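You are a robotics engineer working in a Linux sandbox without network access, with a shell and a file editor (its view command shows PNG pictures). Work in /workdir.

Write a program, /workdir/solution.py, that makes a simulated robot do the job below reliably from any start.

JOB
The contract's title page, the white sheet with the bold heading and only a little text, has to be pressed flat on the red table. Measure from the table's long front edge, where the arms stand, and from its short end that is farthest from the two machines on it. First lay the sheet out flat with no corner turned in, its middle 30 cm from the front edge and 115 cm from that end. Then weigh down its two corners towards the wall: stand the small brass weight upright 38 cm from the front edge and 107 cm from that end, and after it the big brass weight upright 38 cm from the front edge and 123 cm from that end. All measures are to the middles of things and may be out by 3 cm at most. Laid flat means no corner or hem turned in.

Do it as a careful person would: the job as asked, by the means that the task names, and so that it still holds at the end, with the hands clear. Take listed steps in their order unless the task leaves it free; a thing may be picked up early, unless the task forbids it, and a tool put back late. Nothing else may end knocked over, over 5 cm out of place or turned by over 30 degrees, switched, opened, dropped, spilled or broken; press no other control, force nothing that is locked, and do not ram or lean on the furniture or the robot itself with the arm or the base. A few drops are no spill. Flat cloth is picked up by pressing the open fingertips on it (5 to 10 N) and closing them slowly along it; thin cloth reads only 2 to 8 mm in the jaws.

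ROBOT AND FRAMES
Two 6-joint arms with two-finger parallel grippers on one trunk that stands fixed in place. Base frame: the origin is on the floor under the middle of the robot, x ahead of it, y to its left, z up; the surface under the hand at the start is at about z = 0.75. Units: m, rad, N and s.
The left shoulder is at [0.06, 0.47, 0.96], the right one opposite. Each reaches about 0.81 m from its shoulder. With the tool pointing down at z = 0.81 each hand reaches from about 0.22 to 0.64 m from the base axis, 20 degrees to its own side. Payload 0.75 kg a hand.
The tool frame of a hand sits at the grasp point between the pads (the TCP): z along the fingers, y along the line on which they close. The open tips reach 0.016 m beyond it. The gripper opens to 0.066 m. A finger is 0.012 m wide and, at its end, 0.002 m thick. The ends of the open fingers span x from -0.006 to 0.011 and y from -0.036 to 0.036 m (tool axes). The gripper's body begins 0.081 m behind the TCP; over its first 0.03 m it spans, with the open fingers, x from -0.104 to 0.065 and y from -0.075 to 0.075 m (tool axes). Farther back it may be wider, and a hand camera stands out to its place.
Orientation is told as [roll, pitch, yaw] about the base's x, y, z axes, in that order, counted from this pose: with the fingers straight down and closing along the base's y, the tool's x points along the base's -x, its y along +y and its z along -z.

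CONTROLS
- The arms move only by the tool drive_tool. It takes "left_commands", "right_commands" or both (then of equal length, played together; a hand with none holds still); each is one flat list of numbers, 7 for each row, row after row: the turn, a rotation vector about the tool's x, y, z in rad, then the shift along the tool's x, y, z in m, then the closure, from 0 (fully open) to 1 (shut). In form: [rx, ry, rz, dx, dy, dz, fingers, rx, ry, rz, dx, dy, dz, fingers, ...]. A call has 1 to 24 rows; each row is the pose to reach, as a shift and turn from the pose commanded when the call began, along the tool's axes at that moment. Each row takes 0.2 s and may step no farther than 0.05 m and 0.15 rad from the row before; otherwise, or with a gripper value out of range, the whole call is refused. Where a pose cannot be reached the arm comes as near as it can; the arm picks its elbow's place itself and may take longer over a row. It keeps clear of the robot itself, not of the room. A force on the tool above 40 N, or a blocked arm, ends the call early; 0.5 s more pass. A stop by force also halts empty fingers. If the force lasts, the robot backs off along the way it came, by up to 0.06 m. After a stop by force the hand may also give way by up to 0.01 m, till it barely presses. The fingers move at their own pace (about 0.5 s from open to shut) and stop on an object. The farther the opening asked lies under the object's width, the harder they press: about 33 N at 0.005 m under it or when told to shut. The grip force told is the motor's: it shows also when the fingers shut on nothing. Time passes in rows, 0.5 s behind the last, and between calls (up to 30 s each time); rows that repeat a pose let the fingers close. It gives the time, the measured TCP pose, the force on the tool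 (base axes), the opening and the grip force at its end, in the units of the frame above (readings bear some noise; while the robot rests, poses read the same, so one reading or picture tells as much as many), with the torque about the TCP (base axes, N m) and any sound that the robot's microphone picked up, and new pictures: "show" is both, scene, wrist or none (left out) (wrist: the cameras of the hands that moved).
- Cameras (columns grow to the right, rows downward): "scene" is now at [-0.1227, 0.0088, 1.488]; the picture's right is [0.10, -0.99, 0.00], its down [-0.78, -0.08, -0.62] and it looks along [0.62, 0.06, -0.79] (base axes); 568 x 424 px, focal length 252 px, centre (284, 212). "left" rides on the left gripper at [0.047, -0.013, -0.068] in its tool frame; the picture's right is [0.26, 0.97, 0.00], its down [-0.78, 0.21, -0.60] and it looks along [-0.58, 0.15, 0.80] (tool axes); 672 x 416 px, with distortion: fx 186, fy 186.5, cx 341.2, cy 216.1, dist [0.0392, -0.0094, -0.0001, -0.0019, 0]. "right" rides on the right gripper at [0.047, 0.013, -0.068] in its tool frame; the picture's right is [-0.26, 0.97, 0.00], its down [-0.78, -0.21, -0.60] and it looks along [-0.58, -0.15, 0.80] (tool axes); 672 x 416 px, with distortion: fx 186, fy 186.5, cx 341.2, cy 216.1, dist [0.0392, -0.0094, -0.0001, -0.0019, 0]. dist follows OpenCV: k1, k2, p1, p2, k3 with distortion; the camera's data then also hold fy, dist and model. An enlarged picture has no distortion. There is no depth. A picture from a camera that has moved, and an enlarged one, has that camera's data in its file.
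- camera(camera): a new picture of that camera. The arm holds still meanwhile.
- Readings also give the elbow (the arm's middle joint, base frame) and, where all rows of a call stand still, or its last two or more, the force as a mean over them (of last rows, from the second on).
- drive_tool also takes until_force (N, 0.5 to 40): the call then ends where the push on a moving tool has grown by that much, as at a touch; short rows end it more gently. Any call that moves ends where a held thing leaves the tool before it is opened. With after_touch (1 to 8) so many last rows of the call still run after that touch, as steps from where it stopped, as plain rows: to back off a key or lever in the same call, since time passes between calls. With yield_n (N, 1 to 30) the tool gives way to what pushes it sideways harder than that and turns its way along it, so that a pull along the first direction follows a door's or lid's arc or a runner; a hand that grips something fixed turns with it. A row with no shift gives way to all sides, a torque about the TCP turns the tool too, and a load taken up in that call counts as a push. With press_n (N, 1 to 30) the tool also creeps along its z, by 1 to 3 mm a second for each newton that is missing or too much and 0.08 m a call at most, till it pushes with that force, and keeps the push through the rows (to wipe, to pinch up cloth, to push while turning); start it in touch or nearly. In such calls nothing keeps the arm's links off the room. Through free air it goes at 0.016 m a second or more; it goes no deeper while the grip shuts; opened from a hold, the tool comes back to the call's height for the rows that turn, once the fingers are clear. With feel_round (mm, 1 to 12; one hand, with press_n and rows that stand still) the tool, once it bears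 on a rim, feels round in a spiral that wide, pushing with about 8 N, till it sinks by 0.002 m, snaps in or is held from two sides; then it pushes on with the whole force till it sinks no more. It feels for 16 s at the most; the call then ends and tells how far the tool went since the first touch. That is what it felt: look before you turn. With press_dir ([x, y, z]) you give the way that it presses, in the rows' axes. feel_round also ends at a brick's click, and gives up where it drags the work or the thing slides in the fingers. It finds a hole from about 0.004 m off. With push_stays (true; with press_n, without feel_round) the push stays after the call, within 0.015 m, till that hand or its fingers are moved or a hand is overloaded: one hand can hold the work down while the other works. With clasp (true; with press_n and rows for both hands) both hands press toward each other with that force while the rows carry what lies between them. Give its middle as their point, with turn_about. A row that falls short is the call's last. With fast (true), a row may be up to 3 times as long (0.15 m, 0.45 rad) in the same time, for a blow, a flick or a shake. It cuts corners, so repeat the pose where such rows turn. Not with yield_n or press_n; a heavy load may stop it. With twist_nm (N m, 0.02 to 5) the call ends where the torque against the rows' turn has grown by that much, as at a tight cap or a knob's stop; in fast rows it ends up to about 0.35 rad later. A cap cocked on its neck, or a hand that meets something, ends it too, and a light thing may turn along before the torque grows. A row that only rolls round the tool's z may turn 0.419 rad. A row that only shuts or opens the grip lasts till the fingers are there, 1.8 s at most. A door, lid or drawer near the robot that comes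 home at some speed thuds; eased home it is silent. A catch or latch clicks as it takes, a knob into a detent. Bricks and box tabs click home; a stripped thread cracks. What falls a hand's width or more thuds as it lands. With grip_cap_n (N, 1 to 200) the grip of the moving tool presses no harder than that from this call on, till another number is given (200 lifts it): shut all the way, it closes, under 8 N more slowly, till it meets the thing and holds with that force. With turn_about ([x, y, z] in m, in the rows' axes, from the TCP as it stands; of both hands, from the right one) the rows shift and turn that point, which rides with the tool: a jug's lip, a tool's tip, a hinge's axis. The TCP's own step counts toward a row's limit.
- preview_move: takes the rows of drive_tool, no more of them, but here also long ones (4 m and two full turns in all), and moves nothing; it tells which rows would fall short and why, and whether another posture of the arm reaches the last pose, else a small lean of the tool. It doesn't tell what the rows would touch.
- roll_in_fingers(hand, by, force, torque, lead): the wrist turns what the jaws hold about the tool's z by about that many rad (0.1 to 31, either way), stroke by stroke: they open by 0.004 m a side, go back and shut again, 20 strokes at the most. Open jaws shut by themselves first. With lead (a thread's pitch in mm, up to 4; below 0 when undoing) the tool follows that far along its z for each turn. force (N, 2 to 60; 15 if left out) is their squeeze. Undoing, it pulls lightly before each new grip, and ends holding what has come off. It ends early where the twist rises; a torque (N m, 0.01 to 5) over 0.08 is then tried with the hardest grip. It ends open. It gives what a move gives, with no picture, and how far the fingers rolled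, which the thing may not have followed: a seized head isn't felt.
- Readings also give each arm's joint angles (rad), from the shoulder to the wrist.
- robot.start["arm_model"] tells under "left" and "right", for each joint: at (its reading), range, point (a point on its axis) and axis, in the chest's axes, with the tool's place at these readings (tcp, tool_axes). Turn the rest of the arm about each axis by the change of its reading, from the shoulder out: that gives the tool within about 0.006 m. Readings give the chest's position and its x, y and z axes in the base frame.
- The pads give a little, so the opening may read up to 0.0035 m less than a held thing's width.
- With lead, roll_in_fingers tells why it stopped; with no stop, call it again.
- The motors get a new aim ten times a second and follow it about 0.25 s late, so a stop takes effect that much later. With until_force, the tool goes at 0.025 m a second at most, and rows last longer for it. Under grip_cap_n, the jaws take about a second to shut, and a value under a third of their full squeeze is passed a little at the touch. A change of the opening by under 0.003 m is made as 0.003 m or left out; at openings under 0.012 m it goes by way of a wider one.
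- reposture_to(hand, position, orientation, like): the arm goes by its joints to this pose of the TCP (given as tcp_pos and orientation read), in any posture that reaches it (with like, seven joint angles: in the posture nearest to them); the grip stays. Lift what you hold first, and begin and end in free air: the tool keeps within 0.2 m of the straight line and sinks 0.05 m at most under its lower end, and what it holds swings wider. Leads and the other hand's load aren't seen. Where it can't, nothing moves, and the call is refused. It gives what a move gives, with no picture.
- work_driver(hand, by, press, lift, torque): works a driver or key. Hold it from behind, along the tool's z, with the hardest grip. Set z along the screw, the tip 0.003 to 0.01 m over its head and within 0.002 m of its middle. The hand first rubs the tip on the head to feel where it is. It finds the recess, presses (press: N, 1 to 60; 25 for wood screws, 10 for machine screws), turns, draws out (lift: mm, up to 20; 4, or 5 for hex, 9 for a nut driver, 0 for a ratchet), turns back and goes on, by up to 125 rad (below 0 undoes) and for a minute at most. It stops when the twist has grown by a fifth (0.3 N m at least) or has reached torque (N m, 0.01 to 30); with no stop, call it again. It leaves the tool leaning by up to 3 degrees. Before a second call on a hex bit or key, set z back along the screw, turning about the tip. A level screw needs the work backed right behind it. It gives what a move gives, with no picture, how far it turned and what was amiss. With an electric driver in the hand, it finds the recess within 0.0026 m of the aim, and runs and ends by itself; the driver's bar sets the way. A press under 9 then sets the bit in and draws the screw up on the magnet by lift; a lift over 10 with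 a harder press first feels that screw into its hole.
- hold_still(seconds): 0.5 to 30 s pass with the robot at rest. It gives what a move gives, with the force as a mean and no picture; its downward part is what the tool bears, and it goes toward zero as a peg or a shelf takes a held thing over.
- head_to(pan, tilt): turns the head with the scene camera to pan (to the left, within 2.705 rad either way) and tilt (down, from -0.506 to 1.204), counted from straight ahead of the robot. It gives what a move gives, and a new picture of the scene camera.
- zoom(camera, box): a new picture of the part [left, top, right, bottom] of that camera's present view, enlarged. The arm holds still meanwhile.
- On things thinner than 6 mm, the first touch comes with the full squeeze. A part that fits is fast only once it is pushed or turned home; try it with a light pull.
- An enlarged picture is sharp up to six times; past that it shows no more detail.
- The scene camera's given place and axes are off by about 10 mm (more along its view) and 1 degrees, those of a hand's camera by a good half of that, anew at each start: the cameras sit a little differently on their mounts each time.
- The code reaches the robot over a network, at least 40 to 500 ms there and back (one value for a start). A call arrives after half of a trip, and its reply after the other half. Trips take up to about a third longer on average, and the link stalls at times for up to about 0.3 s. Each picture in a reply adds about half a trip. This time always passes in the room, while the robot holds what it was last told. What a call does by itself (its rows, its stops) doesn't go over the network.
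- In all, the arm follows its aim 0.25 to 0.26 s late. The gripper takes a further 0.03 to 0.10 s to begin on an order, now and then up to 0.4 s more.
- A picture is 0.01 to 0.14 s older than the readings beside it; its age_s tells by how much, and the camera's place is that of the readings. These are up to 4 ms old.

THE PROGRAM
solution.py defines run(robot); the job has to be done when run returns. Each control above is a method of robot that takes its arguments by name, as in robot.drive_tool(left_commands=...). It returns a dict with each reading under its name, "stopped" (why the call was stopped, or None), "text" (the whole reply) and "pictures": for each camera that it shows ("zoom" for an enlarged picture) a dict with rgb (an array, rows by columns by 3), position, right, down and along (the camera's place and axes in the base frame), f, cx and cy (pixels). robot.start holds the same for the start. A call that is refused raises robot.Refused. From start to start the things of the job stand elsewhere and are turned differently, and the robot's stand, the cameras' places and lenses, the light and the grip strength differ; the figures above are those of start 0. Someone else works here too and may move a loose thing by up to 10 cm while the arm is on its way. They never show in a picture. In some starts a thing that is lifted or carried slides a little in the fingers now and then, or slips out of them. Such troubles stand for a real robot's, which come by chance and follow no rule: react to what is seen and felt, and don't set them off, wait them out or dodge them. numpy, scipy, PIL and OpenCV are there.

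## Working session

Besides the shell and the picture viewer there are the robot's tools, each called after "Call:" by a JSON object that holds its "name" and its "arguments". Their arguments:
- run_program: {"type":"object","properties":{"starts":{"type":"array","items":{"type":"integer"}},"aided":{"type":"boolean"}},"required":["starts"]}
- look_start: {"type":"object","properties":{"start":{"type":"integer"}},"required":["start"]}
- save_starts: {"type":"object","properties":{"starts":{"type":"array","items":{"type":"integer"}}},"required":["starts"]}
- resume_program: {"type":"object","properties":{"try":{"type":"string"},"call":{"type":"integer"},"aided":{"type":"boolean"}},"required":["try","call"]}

Start 0 reads:
time_s: 0.0
left_tcp_pos: [0.4269, 0.3275, 1.06]
left_orientation: [0.005, 0.008, -0.002]
left_force: [-0.2, -0.1, -1.4]
left_moment: [-0.05, -0.06, 0.0]
left_width: 0.066
left_gripper_force: 0.0
left_joint angles: [0.372, 0.122, 0.0, 1.417, -0.002, 1.613, 0.368]
left_elbow: [0.1489, 0.4351, 1.2501]
right_tcp_pos: [0.3506, -0.0489, 1.0183]
right_orientation: [-0.012, 0.009, 0.002]
right_force: [0.4, 0.2, 0.7]
right_moment: [-0.03, -0.02, -0.01]
right_width: 0.066
right_gripper_force: 0.0
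right_joint angles: [0.967, 0.597, 0.0, 0.831, 0.0, 1.73, 0.965]
right_elbow: [0.184, -0.2911, 1.1752]
chest position: [-0.0002, 0.0001, 0.9601]
chest axes: [[1.0, 0.0, 0.0], [0.0, 1.0, 0.0], [0.0, 0.0, 1.0]]
head pan, tilt: [0.105, 0.902]
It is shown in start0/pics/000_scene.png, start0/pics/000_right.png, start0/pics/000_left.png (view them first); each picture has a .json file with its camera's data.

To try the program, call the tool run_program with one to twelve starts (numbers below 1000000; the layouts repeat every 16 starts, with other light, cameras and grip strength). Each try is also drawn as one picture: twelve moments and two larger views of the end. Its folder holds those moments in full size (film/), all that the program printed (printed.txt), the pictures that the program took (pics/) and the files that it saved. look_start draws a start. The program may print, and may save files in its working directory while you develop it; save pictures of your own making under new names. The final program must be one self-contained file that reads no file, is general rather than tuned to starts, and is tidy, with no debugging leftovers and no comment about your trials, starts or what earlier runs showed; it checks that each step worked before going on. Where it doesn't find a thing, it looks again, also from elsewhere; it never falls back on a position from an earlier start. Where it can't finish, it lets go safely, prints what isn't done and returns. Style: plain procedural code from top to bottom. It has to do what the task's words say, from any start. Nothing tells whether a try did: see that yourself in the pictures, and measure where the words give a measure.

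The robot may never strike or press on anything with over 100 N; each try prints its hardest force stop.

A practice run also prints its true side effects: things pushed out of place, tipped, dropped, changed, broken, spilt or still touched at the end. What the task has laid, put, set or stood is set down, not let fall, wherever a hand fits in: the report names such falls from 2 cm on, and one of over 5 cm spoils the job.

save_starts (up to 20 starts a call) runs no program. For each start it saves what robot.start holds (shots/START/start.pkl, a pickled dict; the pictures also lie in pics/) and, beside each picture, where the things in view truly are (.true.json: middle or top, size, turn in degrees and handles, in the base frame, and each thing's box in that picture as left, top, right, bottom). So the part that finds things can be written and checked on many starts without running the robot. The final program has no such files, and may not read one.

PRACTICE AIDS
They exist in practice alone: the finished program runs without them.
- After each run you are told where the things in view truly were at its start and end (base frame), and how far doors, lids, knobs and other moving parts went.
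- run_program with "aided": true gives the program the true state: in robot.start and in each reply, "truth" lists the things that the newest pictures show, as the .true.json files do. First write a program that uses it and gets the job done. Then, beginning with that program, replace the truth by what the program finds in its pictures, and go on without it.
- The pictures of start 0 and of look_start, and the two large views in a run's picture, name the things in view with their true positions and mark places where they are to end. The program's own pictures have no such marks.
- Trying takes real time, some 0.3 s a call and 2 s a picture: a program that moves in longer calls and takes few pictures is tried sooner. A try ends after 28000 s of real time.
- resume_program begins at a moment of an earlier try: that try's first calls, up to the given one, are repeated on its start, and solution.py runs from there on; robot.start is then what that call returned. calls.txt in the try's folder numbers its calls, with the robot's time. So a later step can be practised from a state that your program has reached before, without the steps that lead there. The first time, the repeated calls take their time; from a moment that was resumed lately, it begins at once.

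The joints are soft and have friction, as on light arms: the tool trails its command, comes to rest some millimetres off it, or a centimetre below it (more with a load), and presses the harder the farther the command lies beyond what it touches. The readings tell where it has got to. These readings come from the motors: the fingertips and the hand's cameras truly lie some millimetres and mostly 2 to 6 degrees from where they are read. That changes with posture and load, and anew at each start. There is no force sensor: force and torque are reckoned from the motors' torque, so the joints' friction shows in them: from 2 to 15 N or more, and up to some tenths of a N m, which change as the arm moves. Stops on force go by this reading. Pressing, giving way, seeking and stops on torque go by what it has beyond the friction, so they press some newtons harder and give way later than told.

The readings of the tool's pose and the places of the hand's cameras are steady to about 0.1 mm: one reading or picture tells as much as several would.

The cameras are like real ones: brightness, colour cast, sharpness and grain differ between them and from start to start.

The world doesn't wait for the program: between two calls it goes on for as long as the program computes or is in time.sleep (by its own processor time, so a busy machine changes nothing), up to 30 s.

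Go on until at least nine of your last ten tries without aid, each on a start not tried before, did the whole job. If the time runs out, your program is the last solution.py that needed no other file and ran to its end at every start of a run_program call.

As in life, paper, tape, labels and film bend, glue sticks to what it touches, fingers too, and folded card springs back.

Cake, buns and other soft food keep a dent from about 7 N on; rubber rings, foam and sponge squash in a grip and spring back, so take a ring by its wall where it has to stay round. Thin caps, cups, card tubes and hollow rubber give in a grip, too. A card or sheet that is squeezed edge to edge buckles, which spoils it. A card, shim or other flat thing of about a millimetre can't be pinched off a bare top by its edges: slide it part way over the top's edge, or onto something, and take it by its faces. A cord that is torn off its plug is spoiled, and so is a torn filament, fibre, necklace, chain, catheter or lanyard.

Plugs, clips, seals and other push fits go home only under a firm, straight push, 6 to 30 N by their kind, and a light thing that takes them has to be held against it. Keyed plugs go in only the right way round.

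```bash
cd /workdir; ls -laR . | head -50; cat start0/pics/*.json; nproc; free -g; python3 -c "import cv2, scipy, numpy; print(cv2.__version__, scipy.__version__, numpy.__version__)"
```

```text
.:
total 16
drwxr-xr-x  4 agent agent 4096 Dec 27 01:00 .
drwxr-xr-x 22 root  root  4096 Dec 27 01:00 ..
drwxr-xr-x  2 agent agent 4096 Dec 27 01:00 pics
drwxr-xr-x  3 agent agent 4096 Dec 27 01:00 start0

./pics:
total 8
drwxr-xr-x 2 agent agent 4096 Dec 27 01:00 .
drwxr-xr-x 4 agent agent 4096 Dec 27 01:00 ..

./start0:
total 12
drwxr-xr-x 3 agent agent 4096 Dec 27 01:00 .
drwxr-xr-x 4 agent agent 4096 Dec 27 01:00 ..
drwxr-xr-x 2 agent agent 4096 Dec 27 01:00 pics

./start0/pics:
total 1052
drwxr-xr-x 2 agent agent   4096 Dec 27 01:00 .
drwxr-xr-x 3 agent agent   4096 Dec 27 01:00 ..
-rw-r--r-- 1 agent agent    275 Jan  1  1970 000_left.json
-rw-r--r-- 1 agent agent 337978 Jan  1  1970 000_left.png
-rw-r--r-- 1 agent agent    280 Jan  1  1970 000_right.json
-rw-r--r-- 1 agent agent 391860 Jan  1  1970 000_right.png
-rw-r--r-- 1 agent agent    197 Jan  1  1970 000_scene.json
-rw-r--r-- 1 agent agent 323082 Jan  1  1970 000_scene.png
{"position": [0.3796, 0.3139, 1.1284], "right": [-0.256, 0.9667, 0.006], "down": [0.7802, 0.2028, 0.5918], "along": [0.5709, 0.1562, -0.806], "f": 186.0, "cx": 341.2, "cy": 216.1, "fy": 186.5, "dist": [0.0392, -0.0094, -0.0001, -0.0019, 0], "model": "radial", "age_s": 0.135}{"position": [0.3034, -0.0356, 1.0863], "right": [0.2541, 0.967, -0.0145], "down": [0.7801, -0.1961, 0.5942], "along": [0.5718, -0.1624, -0.8041], "f": 186.0, "cx": 341.2, "cy": 216.1, "fy": 186.5, "dist": [0.0392, -0.0094, -0.0001, -0.0019, 0], "model": "radial", "age_s": 0.133}{"position": [-0.1227, 0.0088, 1.488], "right": [0.1037, -0.9946, 0.0], "down": [-0.7807, -0.0814, -0.6195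], "along": [0.6162, 0.0642, -0.785], "f": 252.1, "cx": 284.0, "cy": 212.0, "age_s": 0.106}2
               total        used        free      shared  buff/cache   available
Mem:               3           0           3           0           0           3
Swap:              0           0           0
4.12.0 1.16.1 2.3.5
```

View /workdir/start0/pics/000_scene.png

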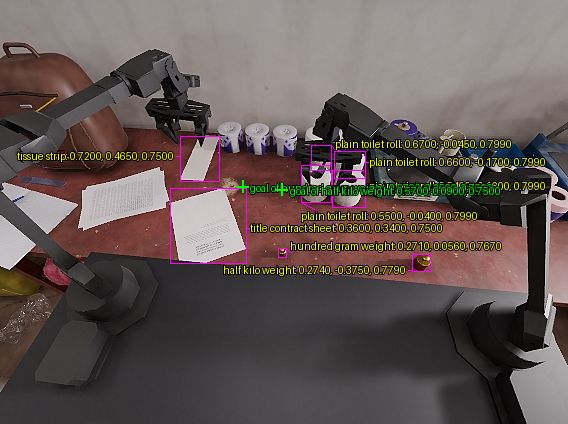

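View /workdir/start0/pics/000_right.png

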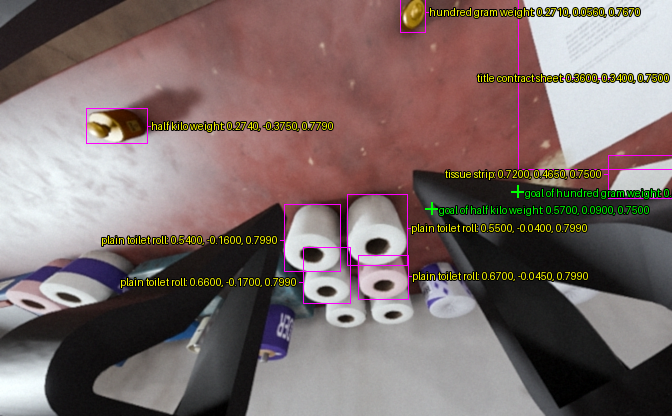

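View /workdir/start0/pics/000_left.png

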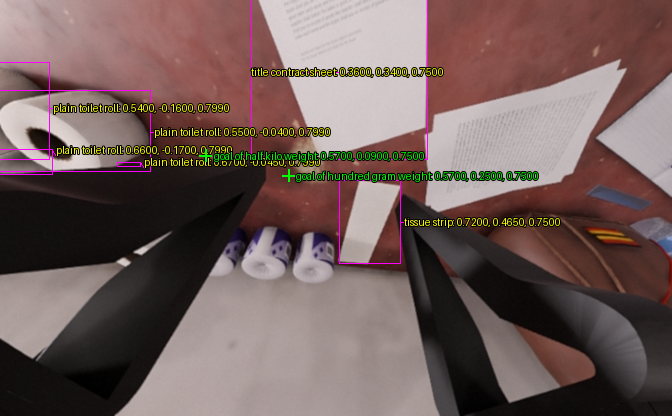

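Call:
{"name": "save_starts", "arguments": {"starts": [0,1,2,3,4,5,6,7,8,9,10,11,12,13,14,15]}}

```text
shots/0: start.pkl, pics/000_scene.true.json, pics/000_right.true.json, pics/000_left.true.json
shots/1: start.pkl, pics/000_scene.true.json, pics/000_right.true.json, pics/000_left.true.json
shots/2: start.pkl, pics/000_scene.true.json, pics/000_right.true.json, pics/000_left.true.json
shots/3: start.pkl, pics/000_scene.true.json, pics/000_right.true.json, pics/000_left.true.json
shots/4: start.pkl, pics/000_scene.true.json, pics/000_right.true.json, pics/000_left.true.json
shots/5: start.pkl, pics/000_scene.true.json, pics/000_right.true.json, pics/000_left.true.json
shots/6: start.pkl, pics/000_scene.true.json, pics/000_right.true.json, pics/000_left.true.json
shots/7: start.pkl, pics/000_scene.true.json, pics/000_right.true.json, pics/000_left.true.json
shots/8: start.pkl, pics/000_scene.true.json, pics/000_right.true.json, pics/000_left.true.json
shots/9: start.pkl, pics/000_scene.true.json, pics/000_right.true.json, pics/000_left.true.json
shots/10: start.pkl, pics/000_scene.true.json, pics/000_right.true.json, pics/000_left.true.json
shots/11: start.pkl, pics/000_scene.true.json, pics/000_right.true.json, pics/000_left.true.json
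shots/12: start.pkl, pics/000_scene.true.json, pics/000_right.true.json, pics/000_left.true.json
shots/13: start.pkl, pics/000_scene.true.json, pics/000_right.true.json, pics/000_left.true.json
shots/14: start.pkl, pics/000_scene.true.json, pics/000_right.true.json, pics/000_left.true.json
shots/15: start.pkl, pics/000_scene.true.json, pics/000_right.true.json, pics/000_left.true.json
```

Call:
{"name": "look_start", "arguments": {"start": 1}}

```text
time_s: 0.0
left_tcp_pos: [0.3493, 0.2304, 1.0408]
left_orientation: [0.007, 0.007, -0.002]
left_force: [0.8, -0.8, 0.4]
left_moment: [0.03, 0.07, -0.02]
left_width: 0.0661
left_gripper_force: 0.1
left_joint angles: [0.693, 0.063, 0.0, 1.559, 0.0, 1.531, 0.689]
left_elbow: [0.1201, 0.4201, 1.256]
right_tcp_pos: [0.2858, -0.0466, 1.0803]
right_orientation: [-0.012, 0.009, 0.002]
right_force: [0.0, 1.7, 0.2]
right_moment: [0.0, 0.01, -0.02]
right_width: 0.0661
right_gripper_force: 0.0
right_joint angles: [1.08, 0.496, 0.0, 0.789, 0.002, 1.871, 1.077]
right_elbow: [0.1519, -0.2982, 1.196]
chest position: [-0.0, -0.0001, 0.96]
chest axes: [[1.0, 0.0, 0.0], [0.0, 1.0, 0.0], [0.0, 0.0, 1.0]]
head pan, tilt: [0.159, 0.784]
pictures: runs/002_start1/pics/000_scene.png, runs/002_start1/pics/000_right.png, runs/002_start1/pics/000_left.png
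```

```bash
cd /workdir; cat shots/0/pics/000_scene.true.json; echo; python3 -c "
import pickle
s=pickle.load(open('shots/0/start.pkl','rb'))
for k,v in s.items():
    if k=='pictures':
        for c,p in v.items(): print(c,{a:(b if a!='rgb' else b.shape) for a,b in p.items()})
    else: print(k,':',v)
"; ls shots/0/pics
```

```text
{"time_s": 0.0, "things": [{"name": "title contract sheet", "centre": [0.36, 0.34, 0.75], "corners": [[0.442, 0.502, 0.75], [0.18, 0.363, 0.75], [0.278, 0.178, 0.75], [0.54, 0.317, 0.75]], "top_z": 0.751, "own_corners": [[0.54, 0.317, 0.75], [0.442, 0.502, 0.75], [0.18, 0.363, 0.75], [0.278, 0.178, 0.75]], "lies_open": 1.0, "box": [170, 188, 246, 263]}, {"name": "hundred gram weight", "centre": [0.271, 0.056, 0.767], "size": [0.024, 0.024, 0.034], "yaw": -36.0, "tilt": 0, "foot_top_z": [0.75, 0.784], "box": [278, 248, 286, 257]}, {"name": "half kilo weight", "centre": [0.274, -0.375, 0.779], "size": [0.04, 0.04, 0.058], "yaw": 162.0, "tilt": 0, "foot_top_z": [0.75, 0.808], "box": [412, 254, 431, 271]}, {"name": "plain toilet roll", "centre": [0.55, -0.04, 0.799], "size": [0.104, 0.104, 0.098], "yaw": -150.0, "tilt": 0, "foot_top_z": [0.75, 0.848], "box": [301, 165, 331, 202]}, {"name": "plain toilet roll", "centre": [0.54, -0.16, 0.799], "size": [0.104, 0.104, 0.098], "yaw": 0.0, "tilt": 0, "foot_top_z": [0.75, 0.848], "box": [332, 170, 365, 207]}, {"name": "plain toilet roll", "centre": [0.67, -0.045, 0.799], "size": [0.104, 0.104, 0.098], "yaw": -80.0, "tilt": 0, "foot_top_z": [0.75, 0.848], "box": [311, 145, 331, 170]}, {"name": "plain toilet roll", "centre": [0.66, -0.17, 0.799], "size": [0.104, 0.104, 0.098], "yaw": 70.0, "tilt": 0, "foot_top_z": [0.75, 0.848], "box": [334, 151, 365, 178]}, {"name": "tissue strip", "centre": [0.72, 0.465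, 0.75], "corners": [[0.868, 0.519, 0.75], [0.568, 0.509, 0.75], [0.572, 0.411, 0.75], [0.872, 0.421, 0.75]], "top_z": 0.75, "own_corners": [[0.572, 0.411, 0.75], [0.872, 0.421, 0.75], [0.868, 0.519, 0.75], [0.568, 0.509, 0.75]], "lies_open": 1.0, "box": [180, 136, 219, 181]}]}
stopped : None
text : time_s: 0.0
left_tcp_pos: [0.4269, 0.3275, 1.06]
left_orientation: [0.005, 0.008, -0.002]
left_force: [-0.2, -0.1, -1.4]
left_moment: [-0.05, -0.06, 0.0]
left_width: 0.066
left_gripper_force: 0.0
left_joint angles: [0.372, 0.122, 0.0, 1.417, -0.002, 1.613, 0.368]
left_elbow: [0.1489, 0.4351, 1.2501]
right_tcp_pos: [0.3506, -0.0489, 1.0183]
right_orientation: [-0.012, 0.009, 0.002]
right_force: [0.4, 0.2, 0.7]
right_moment: [-0.03, -0.02, -0.01]
right_width: 0.066
right_gripper_force: 0.0
right_joint angles: [0.967, 0.597, 0.0, 0.831, 0.0, 1.73, 0.965]
right_elbow: [0.184, -0.2911, 1.1752]
chest position: [-0.0002, 0.0001, 0.9601]
chest axes: [[1.0, 0.0, 0.0], [0.0, 1.0, 0.0], [0.0, 0.0, 1.0]]
head pan, tilt: [0.105, 0.902]
time_s : 0.0
left_tcp_pos : [0.4269, 0.3275, 1.06]
left_orientation : [0.005, 0.008, -0.002]
left_force : [-0.2, -0.1, -1.4]
left_moment : [-0.05, -0.06, 0.0]
left_width : 0.066
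left_gripper_force : 0.0
left_joint angles : [0.372, 0.122, 0.0, 1.417, -0.002, 1.613, 0.368]
left_elbow : [0.1489, 0.4351, 1.2501]
right_tcp_pos : [0.3506, -0.0489, 1.0183]
right_orientation : [-0.012, 0.009, 0.002]
right_force : [0.4, 0.2, 0.7]
right_moment : [-0.03, -0.02, -0.01]
right_width : 0.066
right_gripper_force : 0.0
right_joint angles : [0.967, 0.597, 0.0, 0.831, 0.0, 1.73, 0.965]
right_elbow : [0.184, -0.2911, 1.1752]
chest position : [-0.0002, 0.0001, 0.9601]
chest axes : [[1.0, 0.0, 0.0], [0.0, 1.0, 0.0], [0.0, 0.0, 1.0]]
head pan, tilt : [0.105, 0.902]
scene {'position': array([-0.1227,  0.0088,  1.488 ]), 'right': array([ 0.1037, -0.9946,  0.    ]), 'down': array([-0.7807, -0.0814, -0.6195]), 'along': array([ 0.6162,  0.0642, -0.785 ]), 'f': 252.1, 'cx': 284.0, 'cy': 212.0, 'age_s': 0.106, 'rgb': (424, 568, 3)}
right {'position': array([ 0.3034, -0.0356,  1.0863]), 'right': array([ 0.2541,  0.967 , -0.0145]), 'down': array([ 0.7801, -0.1961,  0.5942]), 'along': array([ 0.5718, -0.1624, -0.8041]), 'f': 186.0, 'cx': 341.2, 'cy': 216.1, 'fy': 186.5, 'dist': array([ 0.0392, -0.0094, -0.0001, -0.0019,  0.    ]), 'model': 'radial', 'age_s': 0.133, 'rgb': (416, 672, 3)}
left {'position': array([0.3796, 0.3139, 1.1284]), 'right': array([-0.256 ,  0.9667,  0.006 ]), 'down': array([0.7802, 0.2028, 0.5918]), 'along': array([ 0.5709,  0.1562, -0.806 ]), 'f': 186.0, 'cx': 341.2, 'cy': 216.1, 'fy': 186.5, 'dist': array([ 0.0392, -0.0094, -0.0001, -0.0019,  0.    ]), 'model': 'radial', 'age_s': 0.135, 'rgb': (416, 672, 3)}
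arm_model : {'left': {'at': [0.37088, 0.12252, 0.0, 1.41773, -0.0014, 1.61199, 0.36914], 'range': [[-3.05433, 3.05433], [-1.81514, 1.22173], [0.0, 0.0], [0.03491, 3.10669], [-3.05433, 3.05433], [-1.8326, 2.19911], [-3.05433, 3.05433]], 'point': [[0.06, 0.47, -0.048], [0.06, 0.47, 0.0], [0.06, 0.47, 0.0], [0.1493, 0.4353, 0.2905], [0.3356, 0.3628, 0.2965], [0.4287, 0.3266, 0.2996], [0.4277, 0.3271, 0.1948]], 'axis': [[0.0, 0.0, -1.0], [0.3625, 0.932, 0.0], [0.0, 0.0, 0.0], [0.3625, 0.932, 0.0], [-0.9316, 0.3623, -0.0304], [0.3625, 0.932, 0.0014], [0.0095, -0.0052, 0.9999]], 'slides': [False, False, False, False, False, False, False], 'tcp': [0.4269, 0.3276, 0.0999], 'tool_axes': [[-1.0, 0.001, 0.0087], [0.0011, 1.0, 0.0052], [-0.0087, 0.0052, -0.9999]]}, 'right': {'at': [0.96674, 0.59655, 0.0, 0.83043, 0.0007, 1.7298, 0.96464], 'range': [[-3.05433, 3.05433], [-1.81514, 1.22173], [0.0, 0.0], [0.03491, 3.10669], [-3.05433, 3.05433], [-1.8326, 2.19911], [-3.05433, 3.05433]], 'point': [[0.06, -0.47, -0.0481], [0.06, -0.47, 0.0], [0.06, -0.47, 0.0], [0.1837, -0.2908, 0.2147], [0.2962, -0.1279, 0.2434], [0.3524, -0.0464, 0.2577], [0.3514, -0.0477, 0.153]], 'axis': [[0.0, 0.0, 1.0], [-0.823, 0.5681, 0.0], [0.0, 0.0, 0.0], [-0.823, 0.5681, 0.0], [0.5622, 0.8145, 0.1433], [-0.823, 0.568, 0.0007], [-0.0091, -0.0121, -0.9999]], 'slides': [False, False, False, False, False, False, False], 'tcp': [0.3506, -0.0488, 0.058], 'tool_axes': [[-1.0, -0.0013, 0.0083], [-0.0014, 0.9999, -0.0121], [-0.0083, -0.0121, -0.9999]]}}
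000_left.json
000_left.png
000_left.true.json
000_right.json
000_right.png
000_right.true.json
000_scene.json
000_scene.png
000_scene.true.json
```

View /workdir/runs/002_start1/pics/000_scene.png

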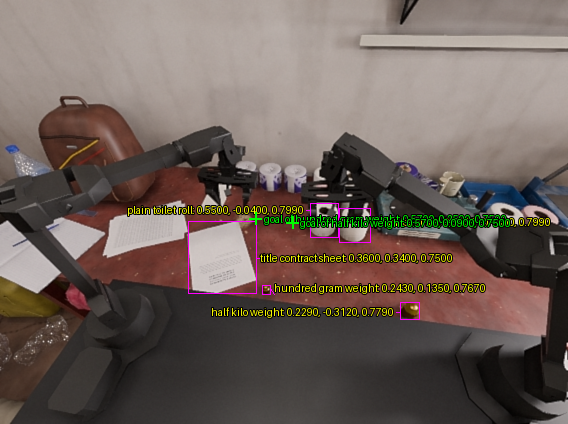

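```bash
cd /workdir; cat > mont.py <<'E'
import pickle, json, numpy as np, cv2
ims=[]
for i in range(16):
    s=pickle.load(open(f'shots/{i}/start.pkl','rb'))
    ims.append(s['pictures']['scene']['rgb'][:,:,::-1])
    th={}
    for c in ['scene','left','right']:
        for t in json.load(open(f'shots/{i}/pics/000_{c}.true.json'))['things']:
            th[(t['name'],tuple(t['centre']))]=t
    p=s['pictures']['scene']
    print(i,'cam',p['position'],p['f'],s['head pan, tilt'],s['left_tcp_pos'],s['right_tcp_pos'], s['arm_model']['left']['point'][1], s['chest position'])
    for k,t in th.items():
        print('    ',k,t.get('own_corners',''),t.get('lies_open',''),t.get('top_z',''), t.get('size',''))
for k in range(4):
    m=np.vstack([np.hstack(ims[4*k:4*k+2]),np.hstack(ims[4*k+2:4*k+4])])
    cv2.imwrite(f'pics/m{k}.png',cv2.resize(m,None,fx=1.5,fy=1.5,interpolation=cv2.INTER_CUBIC))
E
python3 mont.py
```

```text
0 cam [-0.1227  0.0088  1.488 ] 252.1 [0.105, 0.902] [0.4269, 0.3275, 1.06] [0.3506, -0.0489, 1.0183] [0.06, 0.47, 0.0] [-0.0002, 0.0001, 0.9601]
     ('title contract sheet', (0.36, 0.34, 0.75)) [[0.54, 0.317, 0.75], [0.442, 0.502, 0.75], [0.18, 0.363, 0.75], [0.278, 0.178, 0.75]] 1.0 0.751 
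     ('hundred gram weight', (0.271, 0.056, 0.767))    [0.024, 0.024, 0.034]
     ('half kilo weight', (0.274, -0.375, 0.779))    [0.04, 0.04, 0.058]
     ('plain toilet roll', (0.55, -0.04, 0.799))    [0.104, 0.104, 0.098]
     ('plain toilet roll', (0.54, -0.16, 0.799))    [0.104, 0.104, 0.098]
     ('plain toilet roll', (0.67, -0.045, 0.799))    [0.104, 0.104, 0.098]
     ('plain toilet roll', (0.66, -0.17, 0.799))    [0.104, 0.104, 0.098]
     ('tissue strip', (0.72, 0.465, 0.75)) [[0.572, 0.411, 0.75], [0.872, 0.421, 0.75], [0.868, 0.519, 0.75], [0.568, 0.509, 0.75]] 1.0 0.75 
1 cam [-0.1161  0.0146  1.4986] 238.2 [0.159, 0.784] [0.3493, 0.2304, 1.0408] [0.2858, -0.0466, 1.0803] [0.06, 0.47, 0.0] [-0.0, -0.0001, 0.96]
     ('title contract sheet', (0.36, 0.34, 0.75)) [[0.54, 0.317, 0.75], [0.442, 0.502, 0.75], [0.18, 0.363, 0.75], [0.278, 0.178, 0.75]] 1.0 0.751 
     ('hundred gram weight', (0.243, 0.135, 0.767))    [0.024, 0.024, 0.034]
     ('half kilo weight', (0.229, -0.312, 0.779))    [0.04, 0.04, 0.058]
     ('plain toilet roll', (0.55, -0.04, 0.799))    [0.104, 0.104, 0.098]
     ('plain toilet roll', (0.54, -0.16, 0.799))    [0.104, 0.104, 0.098]
2 cam [-0.1216  0.0269  1.4944] 288.1 [0.305, 0.829] [0.4122, 0.3276, 1.0844] [0.3456, -0.075, 1.0039] [0.06, 0.47, 0.0] [-0.0, -0.0, 0.96]
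     ('title contract sheet', (0.41, 0.34, 0.75)) [[0.59, 0.317, 0.75], [0.492, 0.502, 0.75], [0.23, 0.363, 0.75], [0.328, 0.178, 0.75]] 1.0 0.751 
     ('hundred gram weight', (0.299, 0.111, 0.767))    [0.024, 0.024, 0.034]
     ('half kilo weight', (0.274, -0.178, 0.779))    [0.04, 0.04, 0.058]
     ('plain toilet roll', (0.6, -0.04, 0.799))    [0.104, 0.104, 0.098]
     ('plain toilet roll', (0.59, -0.16, 0.799))    [0.104, 0.104, 0.098]
     ('plain toilet roll', (0.72, -0.045, 0.799))    [0.104, 0.104, 0.098]
     ('plain toilet roll', (0.71, -0.17, 0.799))    [0.104, 0.104, 0.098]
3 cam [-0.1273  0.0097  1.4827] 228.0 [0.12, 0.967] [0.3415, 0.2424, 1.0456] [0.3466, -0.0701, 1.0088] [0.06, 0.47, 0.0] [-0.0, 0.0, 0.9603]
     ('title contract sheet', (0.36, 0.34, 0.75)) [[0.54, 0.317, 0.75], [0.442, 0.502, 0.75], [0.18, 0.363, 0.75], [0.278, 0.178, 0.75]] 1.0 0.751 
     ('hundred gram weight', (0.286, 0.075, 0.767))    [0.024, 0.024, 0.034]
     ('half kilo weight', (0.31, -0.41, 0.779))    [0.04, 0.04, 0.058]
     ('plain toilet roll', (0.55, -0.04, 0.799))    [0.104, 0.104, 0.098]
     ('plain toilet roll', (0.54, -0.16, 0.799))    [0.104, 0.104, 0.098]
     ('plain toilet roll', (0.67, -0.045, 0.799))    [0.104, 0.104, 0.098]
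     ('plain toilet roll', (0.66, -0.17, 0.799))    [0.104, 0.104, 0.098]
4 cam [-0.1268  0.0098  1.4833] 239.8 [0.122, 0.958] [0.3854, 0.3013, 0.9796] [0.3484, -0.0625, 1.037] [0.06, 0.47, 0.0] [0.0001, -0.0001, 0.9601]
     ('title contract sheet', (0.36, 0.29, 0.75)) [[0.54, 0.267, 0.75], [0.442, 0.452, 0.75], [0.18, 0.313, 0.75], [0.278, 0.128, 0.75]] 1.0 0.751 
     ('hundred gram weight', (0.277, 0.067, 0.767))    [0.024, 0.024, 0.034]
     ('half kilo weight', (0.304, -0.3, 0.779))    [0.04, 0.04, 0.058]
     ('plain toilet roll', (0.55, -0.09, 0.799))    [0.104, 0.104, 0.098]
     ('plain toilet roll', (0.54, -0.21, 0.799))    [0.104, 0.104, 0.098]
     ('plain toilet roll', (0.67, -0.095, 0.799))    [0.104, 0.104, 0.098]
     ('middle contract sheet', (0.456, 0.637, 0.751)) [[0.42, 0.459, 0.751], [0.612, 0.544, 0.751], [0.492, 0.815, 0.75], [0.3, 0.73, 0.75]] 1.0 0.752 
     ('last contract sheet', (0.462, 0.64, 0.75)) [[0.455, 0.458, 0.75], [0.631, 0.573, 0.75], [0.469, 0.822, 0.75], [0.293, 0.707, 0.75]] 1.0 0.751 
     ('tissue strip', (0.72, 0.415, 0.75)) [[0.572, 0.361, 0.75], [0.872, 0.371, 0.75], [0.868, 0.469, 0.75], [0.568, 0.459, 0.75]] 1.0 0.75 
     ('plain toilet roll', (0.66, -0.22, 0.799))    [0.104, 0.104, 0.098]
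5 cam [-0.125   0.0186  1.4871] 281.2 [0.223, 0.913] [0.4617, 0.3794, 1.0356] [0.2897, -0.0098, 1.0479] [0.06, 0.47, 0.0] [-0.0001, 0.0001, 0.96]
     ('title contract sheet', (0.36, 0.39, 0.75)) [[0.54, 0.367, 0.75], [0.442, 0.552, 0.75], [0.18, 0.413, 0.75], [0.278, 0.228, 0.75]] 1.0 0.751 
     ('hundred gram weight', (0.279, 0.086, 0.767))    [0.024, 0.024, 0.034]
     ('half kilo weight', (0.297, -0.337, 0.779))    [0.04, 0.04, 0.058]
     ('plain toilet roll', (0.55, 0.01, 0.799))    [0.104, 0.104, 0.098]
     ('plain toilet roll', (0.54, -0.11, 0.799))    [0.104, 0.104, 0.098]
     ('tissue strip', (0.72, 0.515, 0.75)) [[0.572, 0.461, 0.75], [0.872, 0.471, 0.75], [0.868, 0.569, 0.75], [0.568, 0.559, 0.75]] 1.0 0.75 
     ('wrapped toilet roll', (0.8, 0.39, 0.799))    [0.104, 0.104, 0.098]
     ('wrapped toilet roll', (0.8, 0.27, 0.799))    [0.104, 0.104, 0.098]
6 cam [-0.1278  0.0102  1.4823] 292.3 [0.127, 0.972] [0.3291, 0.2584, 1.0382] [0.3491, -0.0581, 1.0345] [0.06, 0.47, 0.0] [-0.0001, -0.0, 0.9599]
     ('title contract sheet', (0.36, 0.34, 0.75)) [[0.54, 0.317, 0.75], [0.442, 0.502, 0.75], [0.18, 0.363, 0.75], [0.278, 0.178, 0.75]] 1.0 0.751 
     ('hundred gram weight', (0.254, 0.139, 0.767))    [0.024, 0.024, 0.034]
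     ('half kilo weight', (0.273, -0.357, 0.779))    [0.04, 0.04, 0.058]
     ('plain toilet roll', (0.55, -0.04, 0.799))    [0.104, 0.104, 0.098]
     ('plain toilet roll', (0.54, -0.16, 0.799))    [0.104, 0.104, 0.098]
     ('plain toilet roll', (0.67, -0.045, 0.799))    [0.104, 0.104, 0.098]
     ('plain toilet roll', (0.66, -0.17, 0.799))    [0.104, 0.104, 0.098]
7 cam [-0.1099  0.0188  1.484 ] 286.8 [0.192, 0.829] [0.403, 0.365, 1.0581] [0.3463, -0.074, 1.0102] [0.06, 0.47, 0.0] [0.0001, -0.0001, 0.9598]
     ('title contract sheet', (0.36, 0.34, 0.75)) [[0.54, 0.317, 0.75], [0.442, 0.502, 0.75], [0.18, 0.363, 0.75], [0.278, 0.178, 0.75]] 1.0 0.751 
     ('hundred gram weight', (0.278, 0.08, 0.767))    [0.024, 0.024, 0.034]
     ('half kilo weight', (0.288, -0.253, 0.779))    [0.04, 0.04, 0.058]
     ('plain toilet roll', (0.55, -0.04, 0.799))    [0.104, 0.104, 0.098]
     ('plain toilet roll', (0.54, -0.16, 0.799))    [0.104, 0.104, 0.098]
     ('plain toilet roll', (0.67, -0.045, 0.799))    [0.104, 0.104, 0.098]
     ('plain toilet roll', (0.66, -0.17, 0.799))    [0.104, 0.104, 0.098]
     ('middle contract sheet', (0.456, 0.687, 0.751)) [[0.42, 0.509, 0.751], [0.612, 0.594, 0.751], [0.492, 0.865, 0.75], [0.3, 0.78, 0.75]] 1.0 0.752 
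8 cam [-0.1187  0.0155  1.4948] 293.4 [0.175, 0.826] [0.4022, 0.2315, 1.0209] [0.2782, -0.0815, 1.0838] [0.06, 0.47, 0.0] [0.0, -0.0, 0.9601]
     ('title contract sheet', (0.36, 0.29, 0.75)) [[0.54, 0.267, 0.75], [0.442, 0.452, 0.75], [0.18, 0.313, 0.75], [0.278, 0.128, 0.75]] 1.0 0.751 
     ('hundred gram weight', (0.227, 0.043, 0.767))    [0.024, 0.024, 0.034]
     ('half kilo weight', (0.248, -0.294, 0.779))    [0.04, 0.04, 0.058]
     ('plain toilet roll', (0.55, -0.09, 0.799))    [0.104, 0.104, 0.098]
     ('plain toilet roll', (0.54, -0.21, 0.799))    [0.104, 0.104, 0.098]
9 cam [-0.1416  0.0286  1.474 ] 227.5 [0.412, 1.082] [0.3399, 0.2432, 1.0199] [0.2861, -0.0461, 1.0521] [0.06, 0.47, 0.0] [-0.0, 0.0001, 0.9599]
     ('title contract sheet', (0.36, 0.34, 0.75)) [[0.54, 0.317, 0.75], [0.442, 0.502, 0.75], [0.18, 0.363, 0.75], [0.278, 0.178, 0.75]] 1.0 0.751 
     ('hundred gram weight', (0.268, 0.084, 0.767))    [0.024, 0.024, 0.034]
     ('half kilo weight', (0.272, -0.243, 0.779))    [0.04, 0.04, 0.058]
     ('plain toilet roll', (0.55, -0.04, 0.799))    [0.104, 0.104, 0.098]
     ('plain toilet roll', (0.54, -0.16, 0.799))    [0.104, 0.104, 0.098]
10 cam [-0.1331  0.0061  1.4764] 236.3 [0.082, 1.047] [0.345, 0.2902, 0.9964] [0.353, -0.0144, 0.9569] [0.06, 0.47, 0.0] [0.0001, -0.0001, 0.96]
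     ('title contract sheet', (0.36, 0.34, 0.75)) [[0.54, 0.317, 0.75], [0.442, 0.502, 0.75], [0.18, 0.363, 0.75], [0.278, 0.178, 0.75]] 1.0 0.751 
     ('hundred gram weight', (0.279, 0.041, 0.767))    [0.024, 0.024, 0.034]
     ('half kilo weight', (0.263, -0.161, 0.779))    [0.04, 0.04, 0.058]
     ('plain toilet roll', (0.55, -0.04, 0.799))    [0.104, 0.104, 0.098]
     ('plain toilet roll', (0.54, -0.16, 0.799))    [0.104, 0.104, 0.098]
     ('plain toilet roll', (0.67, -0.045, 0.799))    [0.104, 0.104, 0.098]
     ('plain toilet roll', (0.66, -0.17, 0.799))    [0.104, 0.104, 0.098]
11 cam [-0.1374  0.0277  1.4773] 232.6 [0.379, 1.037] [0.3438, 0.3326, 1.0629] [0.3535, -0.003, 0.9567] [0.06, 0.47, 0.0] [0.0, 0.0001, 0.9602]
     ('title contract sheet', (0.36, 0.34, 0.75)) [[0.54, 0.317, 0.75], [0.442, 0.502, 0.75], [0.18, 0.363, 0.75], [0.278, 0.178, 0.75]] 1.0 0.751 
     ('hundred gram weight', (0.233, 0.102, 0.767))    [0.024, 0.024, 0.034]
     ('half kilo weight', (0.26, -0.195, 0.779))    [0.04, 0.04, 0.058]
     ('plain toilet roll', (0.55, -0.04, 0.799))    [0.104, 0.104, 0.098]
     ('plain toilet roll', (0.54, -0.16, 0.799))    [0.104, 0.104, 0.098]
     ('plain toilet roll', (0.67, -0.045, 0.799))    [0.104, 0.104, 0.098]
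     ('plain toilet roll', (0.66, -0.17, 0.799))    [0.104, 0.104, 0.098]
12 cam [-0.1181  0.0029  1.4937] 212.6 [0.033, 0.838] [0.4119, 0.4371, 1.0124] [0.3538, 0.0025, 0.9558] [0.06, 0.47, 0.0] [-0.0001, -0.0, 0.9599]
     ('title contract sheet', (0.36, 0.39, 0.75)) [[0.54, 0.367, 0.75], [0.442, 0.552, 0.75], [0.18, 0.413, 0.75], [0.278, 0.228, 0.75]] 1.0 0.751 
     ('hundred gram weight', (0.239, 0.112, 0.767))    [0.024, 0.024, 0.034]
     ('half kilo weight', (0.231, -0.326, 0.779))    [0.04, 0.04, 0.058]
     ('plain toilet roll', (0.55, 0.01, 0.799))    [0.104, 0.104, 0.098]
     ('plain toilet roll', (0.54, -0.11, 0.799))    [0.104, 0.104, 0.098]
     ('plain toilet roll', (0.67, 0.005, 0.799))    [0.104, 0.104, 0.098]
     ('plain toilet roll', (0.66, -0.12, 0.799))    [0.104, 0.104, 0.098]
     ('middle contract sheet', (0.456, 0.737, 0.751)) [[0.42, 0.559, 0.751], [0.612, 0.644, 0.751], [0.492, 0.915, 0.75], [0.3, 0.83, 0.75]] 1.0 0.752 
     ('last contract sheet', (0.462, 0.74, 0.75)) [[0.455, 0.558, 0.75], [0.631, 0.673, 0.75], [0.469, 0.922, 0.75], [0.293, 0.807, 0.75]] 1.0 0.751 
     ('tissue strip', (0.72, 0.515, 0.75)) [[0.572, 0.461, 0.75], [0.872, 0.471, 0.75], [0.868, 0.569, 0.75], [0.568, 0.559, 0.75]] 1.0 0.75 
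     ('wrapped toilet roll', (0.8, 0.39, 0.799))    [0.104, 0.104, 0.098]
13 cam [-0.1344  0.0275  1.4799] 282.9 [0.363, 1.002] [0.3632, 0.2861, 0.9802] [0.3525, -0.0256, 0.9567] [0.06, 0.47, 0.0] [0.0002, 0.0, 0.96]
     ('title contract sheet', (0.41, 0.34, 0.75)) [[0.59, 0.317, 0.75], [0.492, 0.502, 0.75], [0.23, 0.363, 0.75], [0.328, 0.178, 0.75]] 1.0 0.751 
     ('hundred gram weight', (0.354, 0.056, 0.767))    [0.024, 0.024, 0.034]
     ('half kilo weight', (0.338, -0.16, 0.779))    [0.04, 0.04, 0.058]
     ('plain toilet roll', (0.6, -0.04, 0.799))    [0.104, 0.104, 0.098]
     ('plain toilet roll', (0.59, -0.16, 0.799))    [0.104, 0.104, 0.098]
     ('plain toilet roll', (0.72, -0.045, 0.799))    [0.104, 0.104, 0.098]
     ('plain toilet roll', (0.71, -0.17, 0.799))    [0.104, 0.104, 0.098]
14 cam [-0.1242  0.01    1.4862] 240.5 [0.12, 0.923] [0.3565, 0.2197, 1.065] [0.344, -0.0847, 1.0189] [0.06, 0.47, 0.0] [0.0001, -0.0, 0.96]
     ('title contract sheet', (0.36, 0.29, 0.75)) [[0.54, 0.267, 0.75], [0.442, 0.452, 0.75], [0.18, 0.313, 0.75], [0.278, 0.128, 0.75]] 1.0 0.751 
     ('hundred gram weight', (0.274, -0.033, 0.767))    [0.024, 0.024, 0.034]
     ('half kilo weight', (0.249, -0.332, 0.779))    [0.04, 0.04, 0.058]
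     ('plain toilet roll', (0.55, -0.09, 0.799))    [0.104, 0.104, 0.098]
     ('plain toilet roll', (0.54, -0.21, 0.799))    [0.104, 0.104, 0.098]
     ('plain toilet roll', (0.67, -0.095, 0.799))    [0.104, 0.104, 0.098]
     ('plain toilet roll', (0.66, -0.22, 0.799))    [0.104, 0.104, 0.098]
15 cam [-0.1222  0.0278  1.4941] 219.5 [0.316, 0.833] [0.3645, 0.3215, 1.0845] [0.353, -0.0198, 0.9571] [0.06, 0.47, 0.0] [0.0, -0.0002, 0.96]
     ('title contract sheet', (0.36, 0.34, 0.75)) [[0.54, 0.317, 0.75], [0.442, 0.502, 0.75], [0.18, 0.363, 0.75], [0.278, 0.178, 0.75]] 1.0 0.751 
     ('hundred gram weight', (0.297, -0.03, 0.767))    [0.024, 0.024, 0.034]
     ('half kilo weight', (0.269, -0.178, 0.779))    [0.04, 0.04, 0.058]
     ('plain toilet roll', (0.55, -0.04, 0.799))    [0.104, 0.104, 0.098]
     ('plain toilet roll', (0.54, -0.16, 0.799))    [0.104, 0.104, 0.098]
     ('plain toilet roll', (0.67, -0.045, 0.799))    [0.104, 0.104, 0.098]
     ('plain toilet roll', (0.66, -0.17, 0.799))    [0.104, 0.104, 0.098]
```

View /workdir/pics/m0.png

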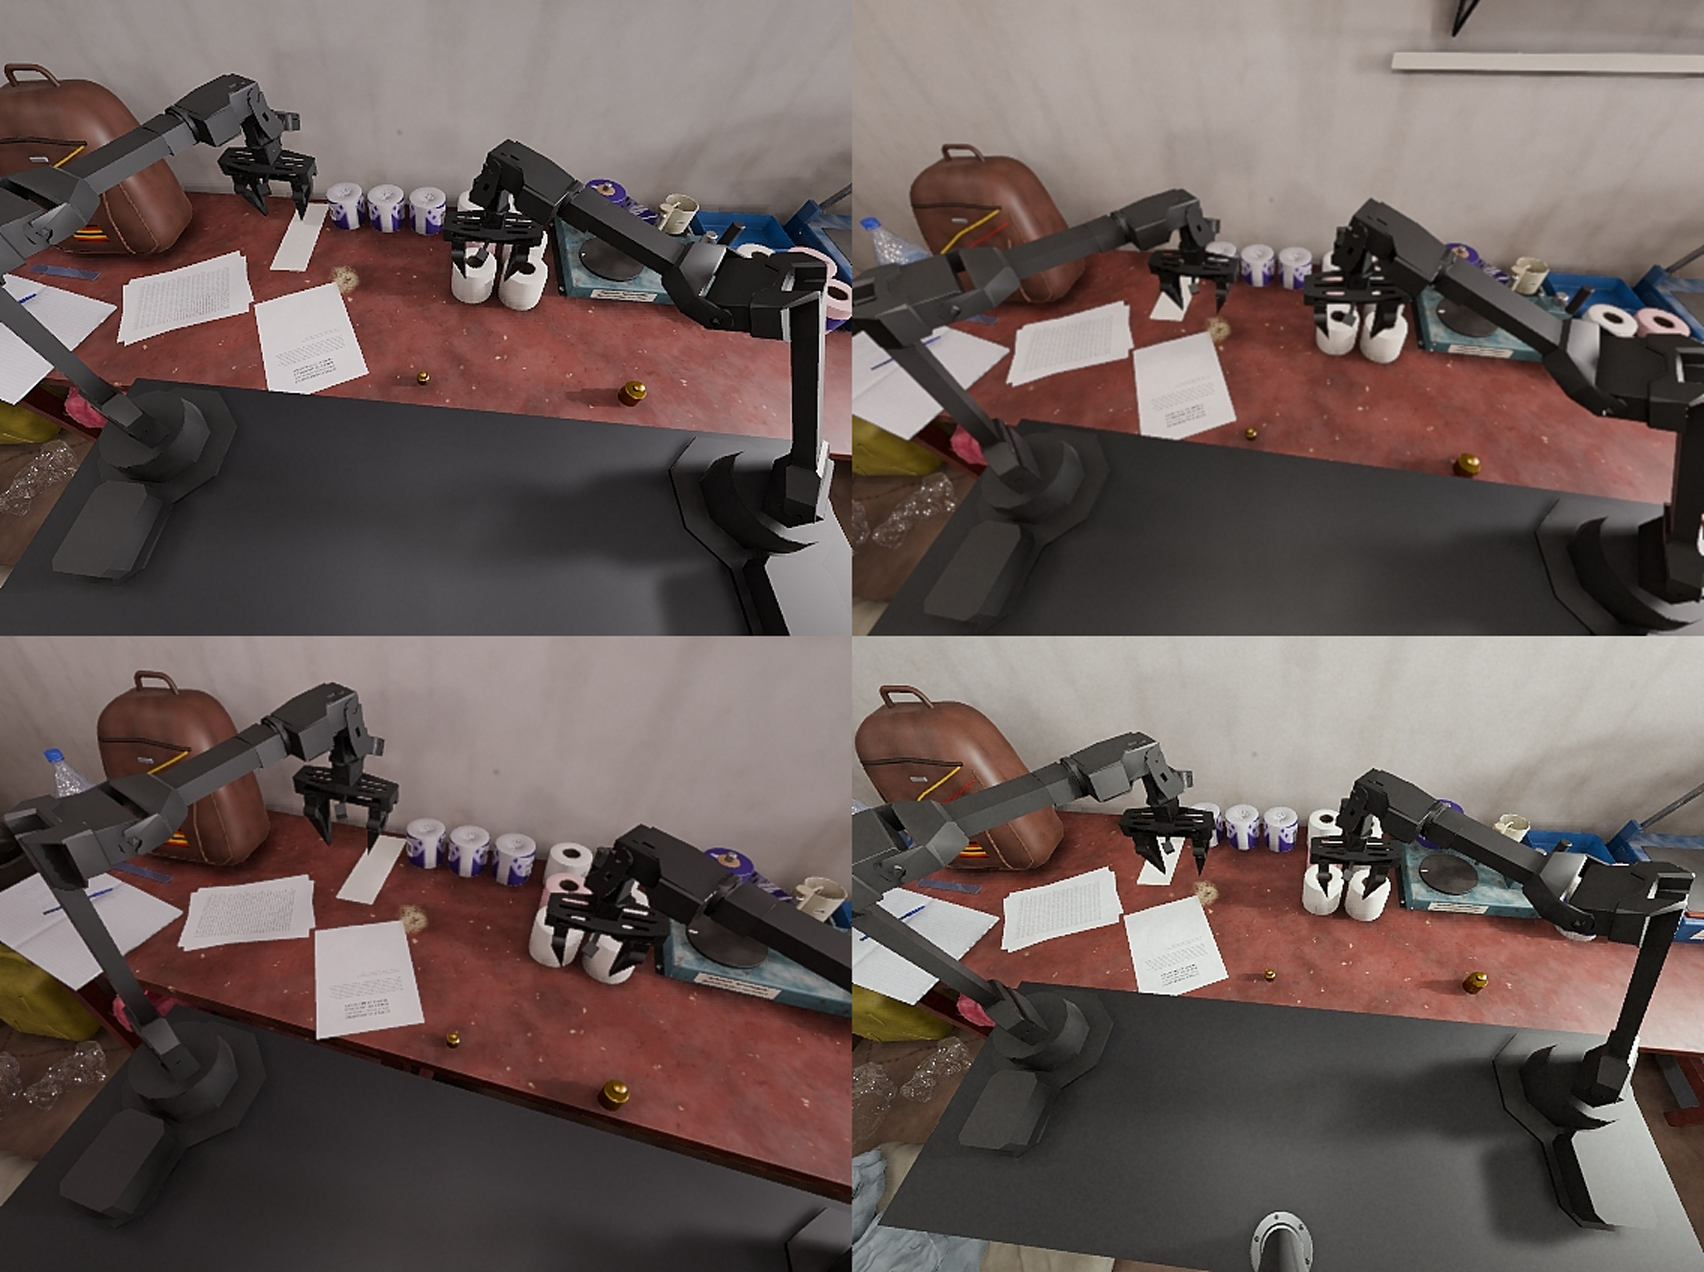

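```bash
cd /workdir; cat > solution.py <<'E'
import numpy as np, pickle
def run(robot):
    out=[]
    for pan,tilt in [(0.0,0.9),(0.5,0.9),(1.0,0.8),(1.3,0.6),(1.0,0.5),(-0.5,0.9),(-1.0,0.7),(0.0,0.5),(0.0,1.2)]:
        r=robot.head_to(pan=pan,tilt=tilt)
        out.append(r)
    print(r['text'])
    r=robot.head_to(pan=0.1,tilt=0.9)
    out.append(r)
    r=robot.zoom(camera='scene',box=[380,230,475,301]); out.append(r)
    print(r['text']); print({k:v for k,v in r['pictures']['zoom'].items() if k!='rgb'}, r['pictures']['zoom']['rgb'].shape)
    r=robot.zoom(camera='scene',box=[150,170,300,282]); out.append(r)
    pickle.dump(out,open('out.pkl','wb'))
E
```

```text
(no output)
```

Call:
{"name": "run_program", "arguments": {"starts": [0], "aided": true}}

```text
start 0: the program ran to its end; ended at 20 s after 12 calls; force stops 0; side effects: none; picture: runs/003_start0/film.png
truly, at the start (base frame, m): title contract sheet middle [0.36, 0.34, 0.75], its own corners [[0.54, 0.317, 0.75], [0.442, 0.502, 0.75], [0.18, 0.363, 0.75], [0.278, 0.178, 0.75]], 100% lying open; hundred gram weight middle [0.271, 0.056, 0.767], turned -36.0 degrees; half kilo weight middle [0.274, -0.375, 0.779], turned 162.0 degrees; plain toilet roll middle [0.55, -0.04, 0.799], turned -150.0 degrees; plain toilet roll middle [0.54, -0.16, 0.799], turned 0.0 degrees; plain toilet roll middle [0.67, -0.045, 0.799], turned -80.0 degrees; plain toilet roll middle [0.66, -0.17, 0.799], turned 70.0 degrees; tissue strip middle [0.72, 0.465, 0.75], its own corners [[0.572, 0.411, 0.75], [0.872, 0.421, 0.75], [0.868, 0.519, 0.75], [0.568, 0.509, 0.75]], 100% lying open
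truly, at the end (base frame, m): title contract sheet middle [0.36, 0.34, 0.75], its own corners [[0.54, 0.317, 0.75], [0.442, 0.502, 0.75], [0.18, 0.363, 0.75], [0.278, 0.178, 0.75]], 100% lying open; hundred gram weight middle [0.271, 0.056, 0.767], turned -36.0 degrees; half kilo weight middle [0.274, -0.375, 0.779], turned 162.0 degrees; plain toilet roll middle [0.55, -0.04, 0.799], turned -150.0 degrees; plain toilet roll middle [0.54, -0.16, 0.799], turned 0.0 degrees; plain toilet roll middle [0.67, -0.045, 0.799], turned -80.0 degrees; plain toilet roll middle [0.66, -0.17, 0.799], turned 70.0 degrees; tissue strip middle [0.72, 0.465, 0.75], its own corners [[0.572, 0.411, 0.75], [0.872, 0.421, 0.75], [0.868, 0.519, 0.75], [0.568, 0.509, 0.75]], 100% lying open
time_s: 16.9
left_tcp_pos: [0.427, 0.3276, 1.06]
left_orientation: [0.005, 0.008, -0.002]
left_force: [0.0, 0.3, 0.4]
left_moment: [-0.01, 0.02, -0.01]
left_width: 0.066
left_gripper_force: 0.1
left_joint angles: [0.372, 0.122, 0.0, 1.417, -0.002, 1.613, 0.368]
left_elbow: [0.1489, 0.4351, 1.2501]
right_tcp_pos: [0.3506, -0.0487, 1.0187]
right_orientation: [-0.012, 0.007, 0.002]
right_force: [-0.4, -2.1, -1.1]
right_moment: [0.11, 0.01, 0.0]
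right_width: 0.066
right_gripper_force: 0.1
right_joint angles: [0.967, 0.597, 0.0, 0.827, 0.0, 1.731, 0.965]
right_elbow: [0.184, -0.2911, 1.1752]
chest position: [-0.0002, 0.0001, 0.9601]
chest axes: [[1.0, 0.0, 0.0], [0.0, 1.0, 0.0], [0.0, 0.0, 1.0]]
head pan, tilt: [-0.002, 1.199]
5.97 times; it has an f, cx and cy of its own
{'position': array([-0.1224,  0.0085,  1.4882]), 'right': array([ 0.0991, -0.9951,  0.    ]), 'down': array([-0.7793, -0.0776, -0.6219]), 'along': array([ 0.6188,  0.0616, -0.7831]), 'f': 1505.3, 'cx': -573.0, 'cy': -107.5, 'age_s': 0.124} (424, 568, 3)
```

```bash
cd /workdir; ls runs/003_start0 runs/003_start0/pics; cat runs/003_start0/calls.txt; python3 -c "
import pickle,cv2,numpy as np
o=pickle.load(open('runs/003_start0/out.pkl','rb'))
ims=[list(r['pictures'].values())[0]['rgb'][:,:,::-1] for r in o]
cv2.imwrite('pics/a.png',np.vstack([np.hstack(ims[3*i:3*i+3]) for i in range(4)]))
for r in o[:10]: print(r['head pan, tilt'],r['pictures']['scene']['position'],r['pictures']['scene']['along'],r['time_s'])
"
```

```text
runs/003_start0:
calls.txt
film
film.png
out.pkl
pics
printed.txt
solution.py

runs/003_start0/pics:
000_left.json
000_left.png
000_right.json
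000_right.png
000_scene.json
000_scene.png
001_scene.json
001_scene.png
002_scene.json
002_scene.png
003_scene.json
003_scene.png
004_scene.json
004_scene.png
005_scene.json
005_scene.png
006_scene.json
006_scene.png
007_scene.json
007_scene.png
008_scene.json
008_scene.png
009_scene.json
009_scene.png
010_scene.json
010_scene.png
011_zoom.json
011_zoom.png
012_zoom.json
012_zoom.png
1 1.3 s head_to
2 3.1 s head_to
3 5.0 s head_to
4 6.7 s head_to
5 8.4 s head_to
6 10.9 s head_to
7 12.7 s head_to
8 14.9 s head_to
9 16.9 s head_to
10 18.6 s head_to
11 19.1 s zoom
12 19.6 s zoom
[0.002, 0.899] [-1.2200e-01  1.0000e-04  1.4883e+00] [ 0.6223  0.0008 -0.7828] 1.3
[0.499, 0.899] [-0.1324  0.0407  1.4883] [ 0.5463  0.298  -0.7828] 3.1
[0.998, 0.801] [-0.1576  0.0767  1.4969] [ 0.3769  0.5855 -0.7177] 5.0
[1.3, 0.599] [-0.1801  0.0973  1.5164] [ 0.2201  0.7961 -0.5637] 6.7
[1.0, 0.499] [-0.1507  0.0878  1.5266] [ 0.474   0.7389 -0.4789] 8.4
[-0.499, 0.901] [-0.1324 -0.0405  1.4882] [ 0.5459 -0.297  -0.7835] 10.9
[-0.998, 0.698] [-0.1547 -0.0811  1.5065] [ 0.4144 -0.6437 -0.6434] 12.7
[-0.002, 0.499] [-1.0270e-01 -1.0000e-04  1.5266e+00] [ 0.8779 -0.0012 -0.4788] 14.9
[-0.002, 1.199] [-0.1455 -0.      1.4661] [ 3.635e-01 -5.000e-04 -9.316e-01] 16.9
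[0.099, 0.901] [-0.1224  0.0084  1.4882] [ 0.6187  0.0616 -0.7832] 18.6
```

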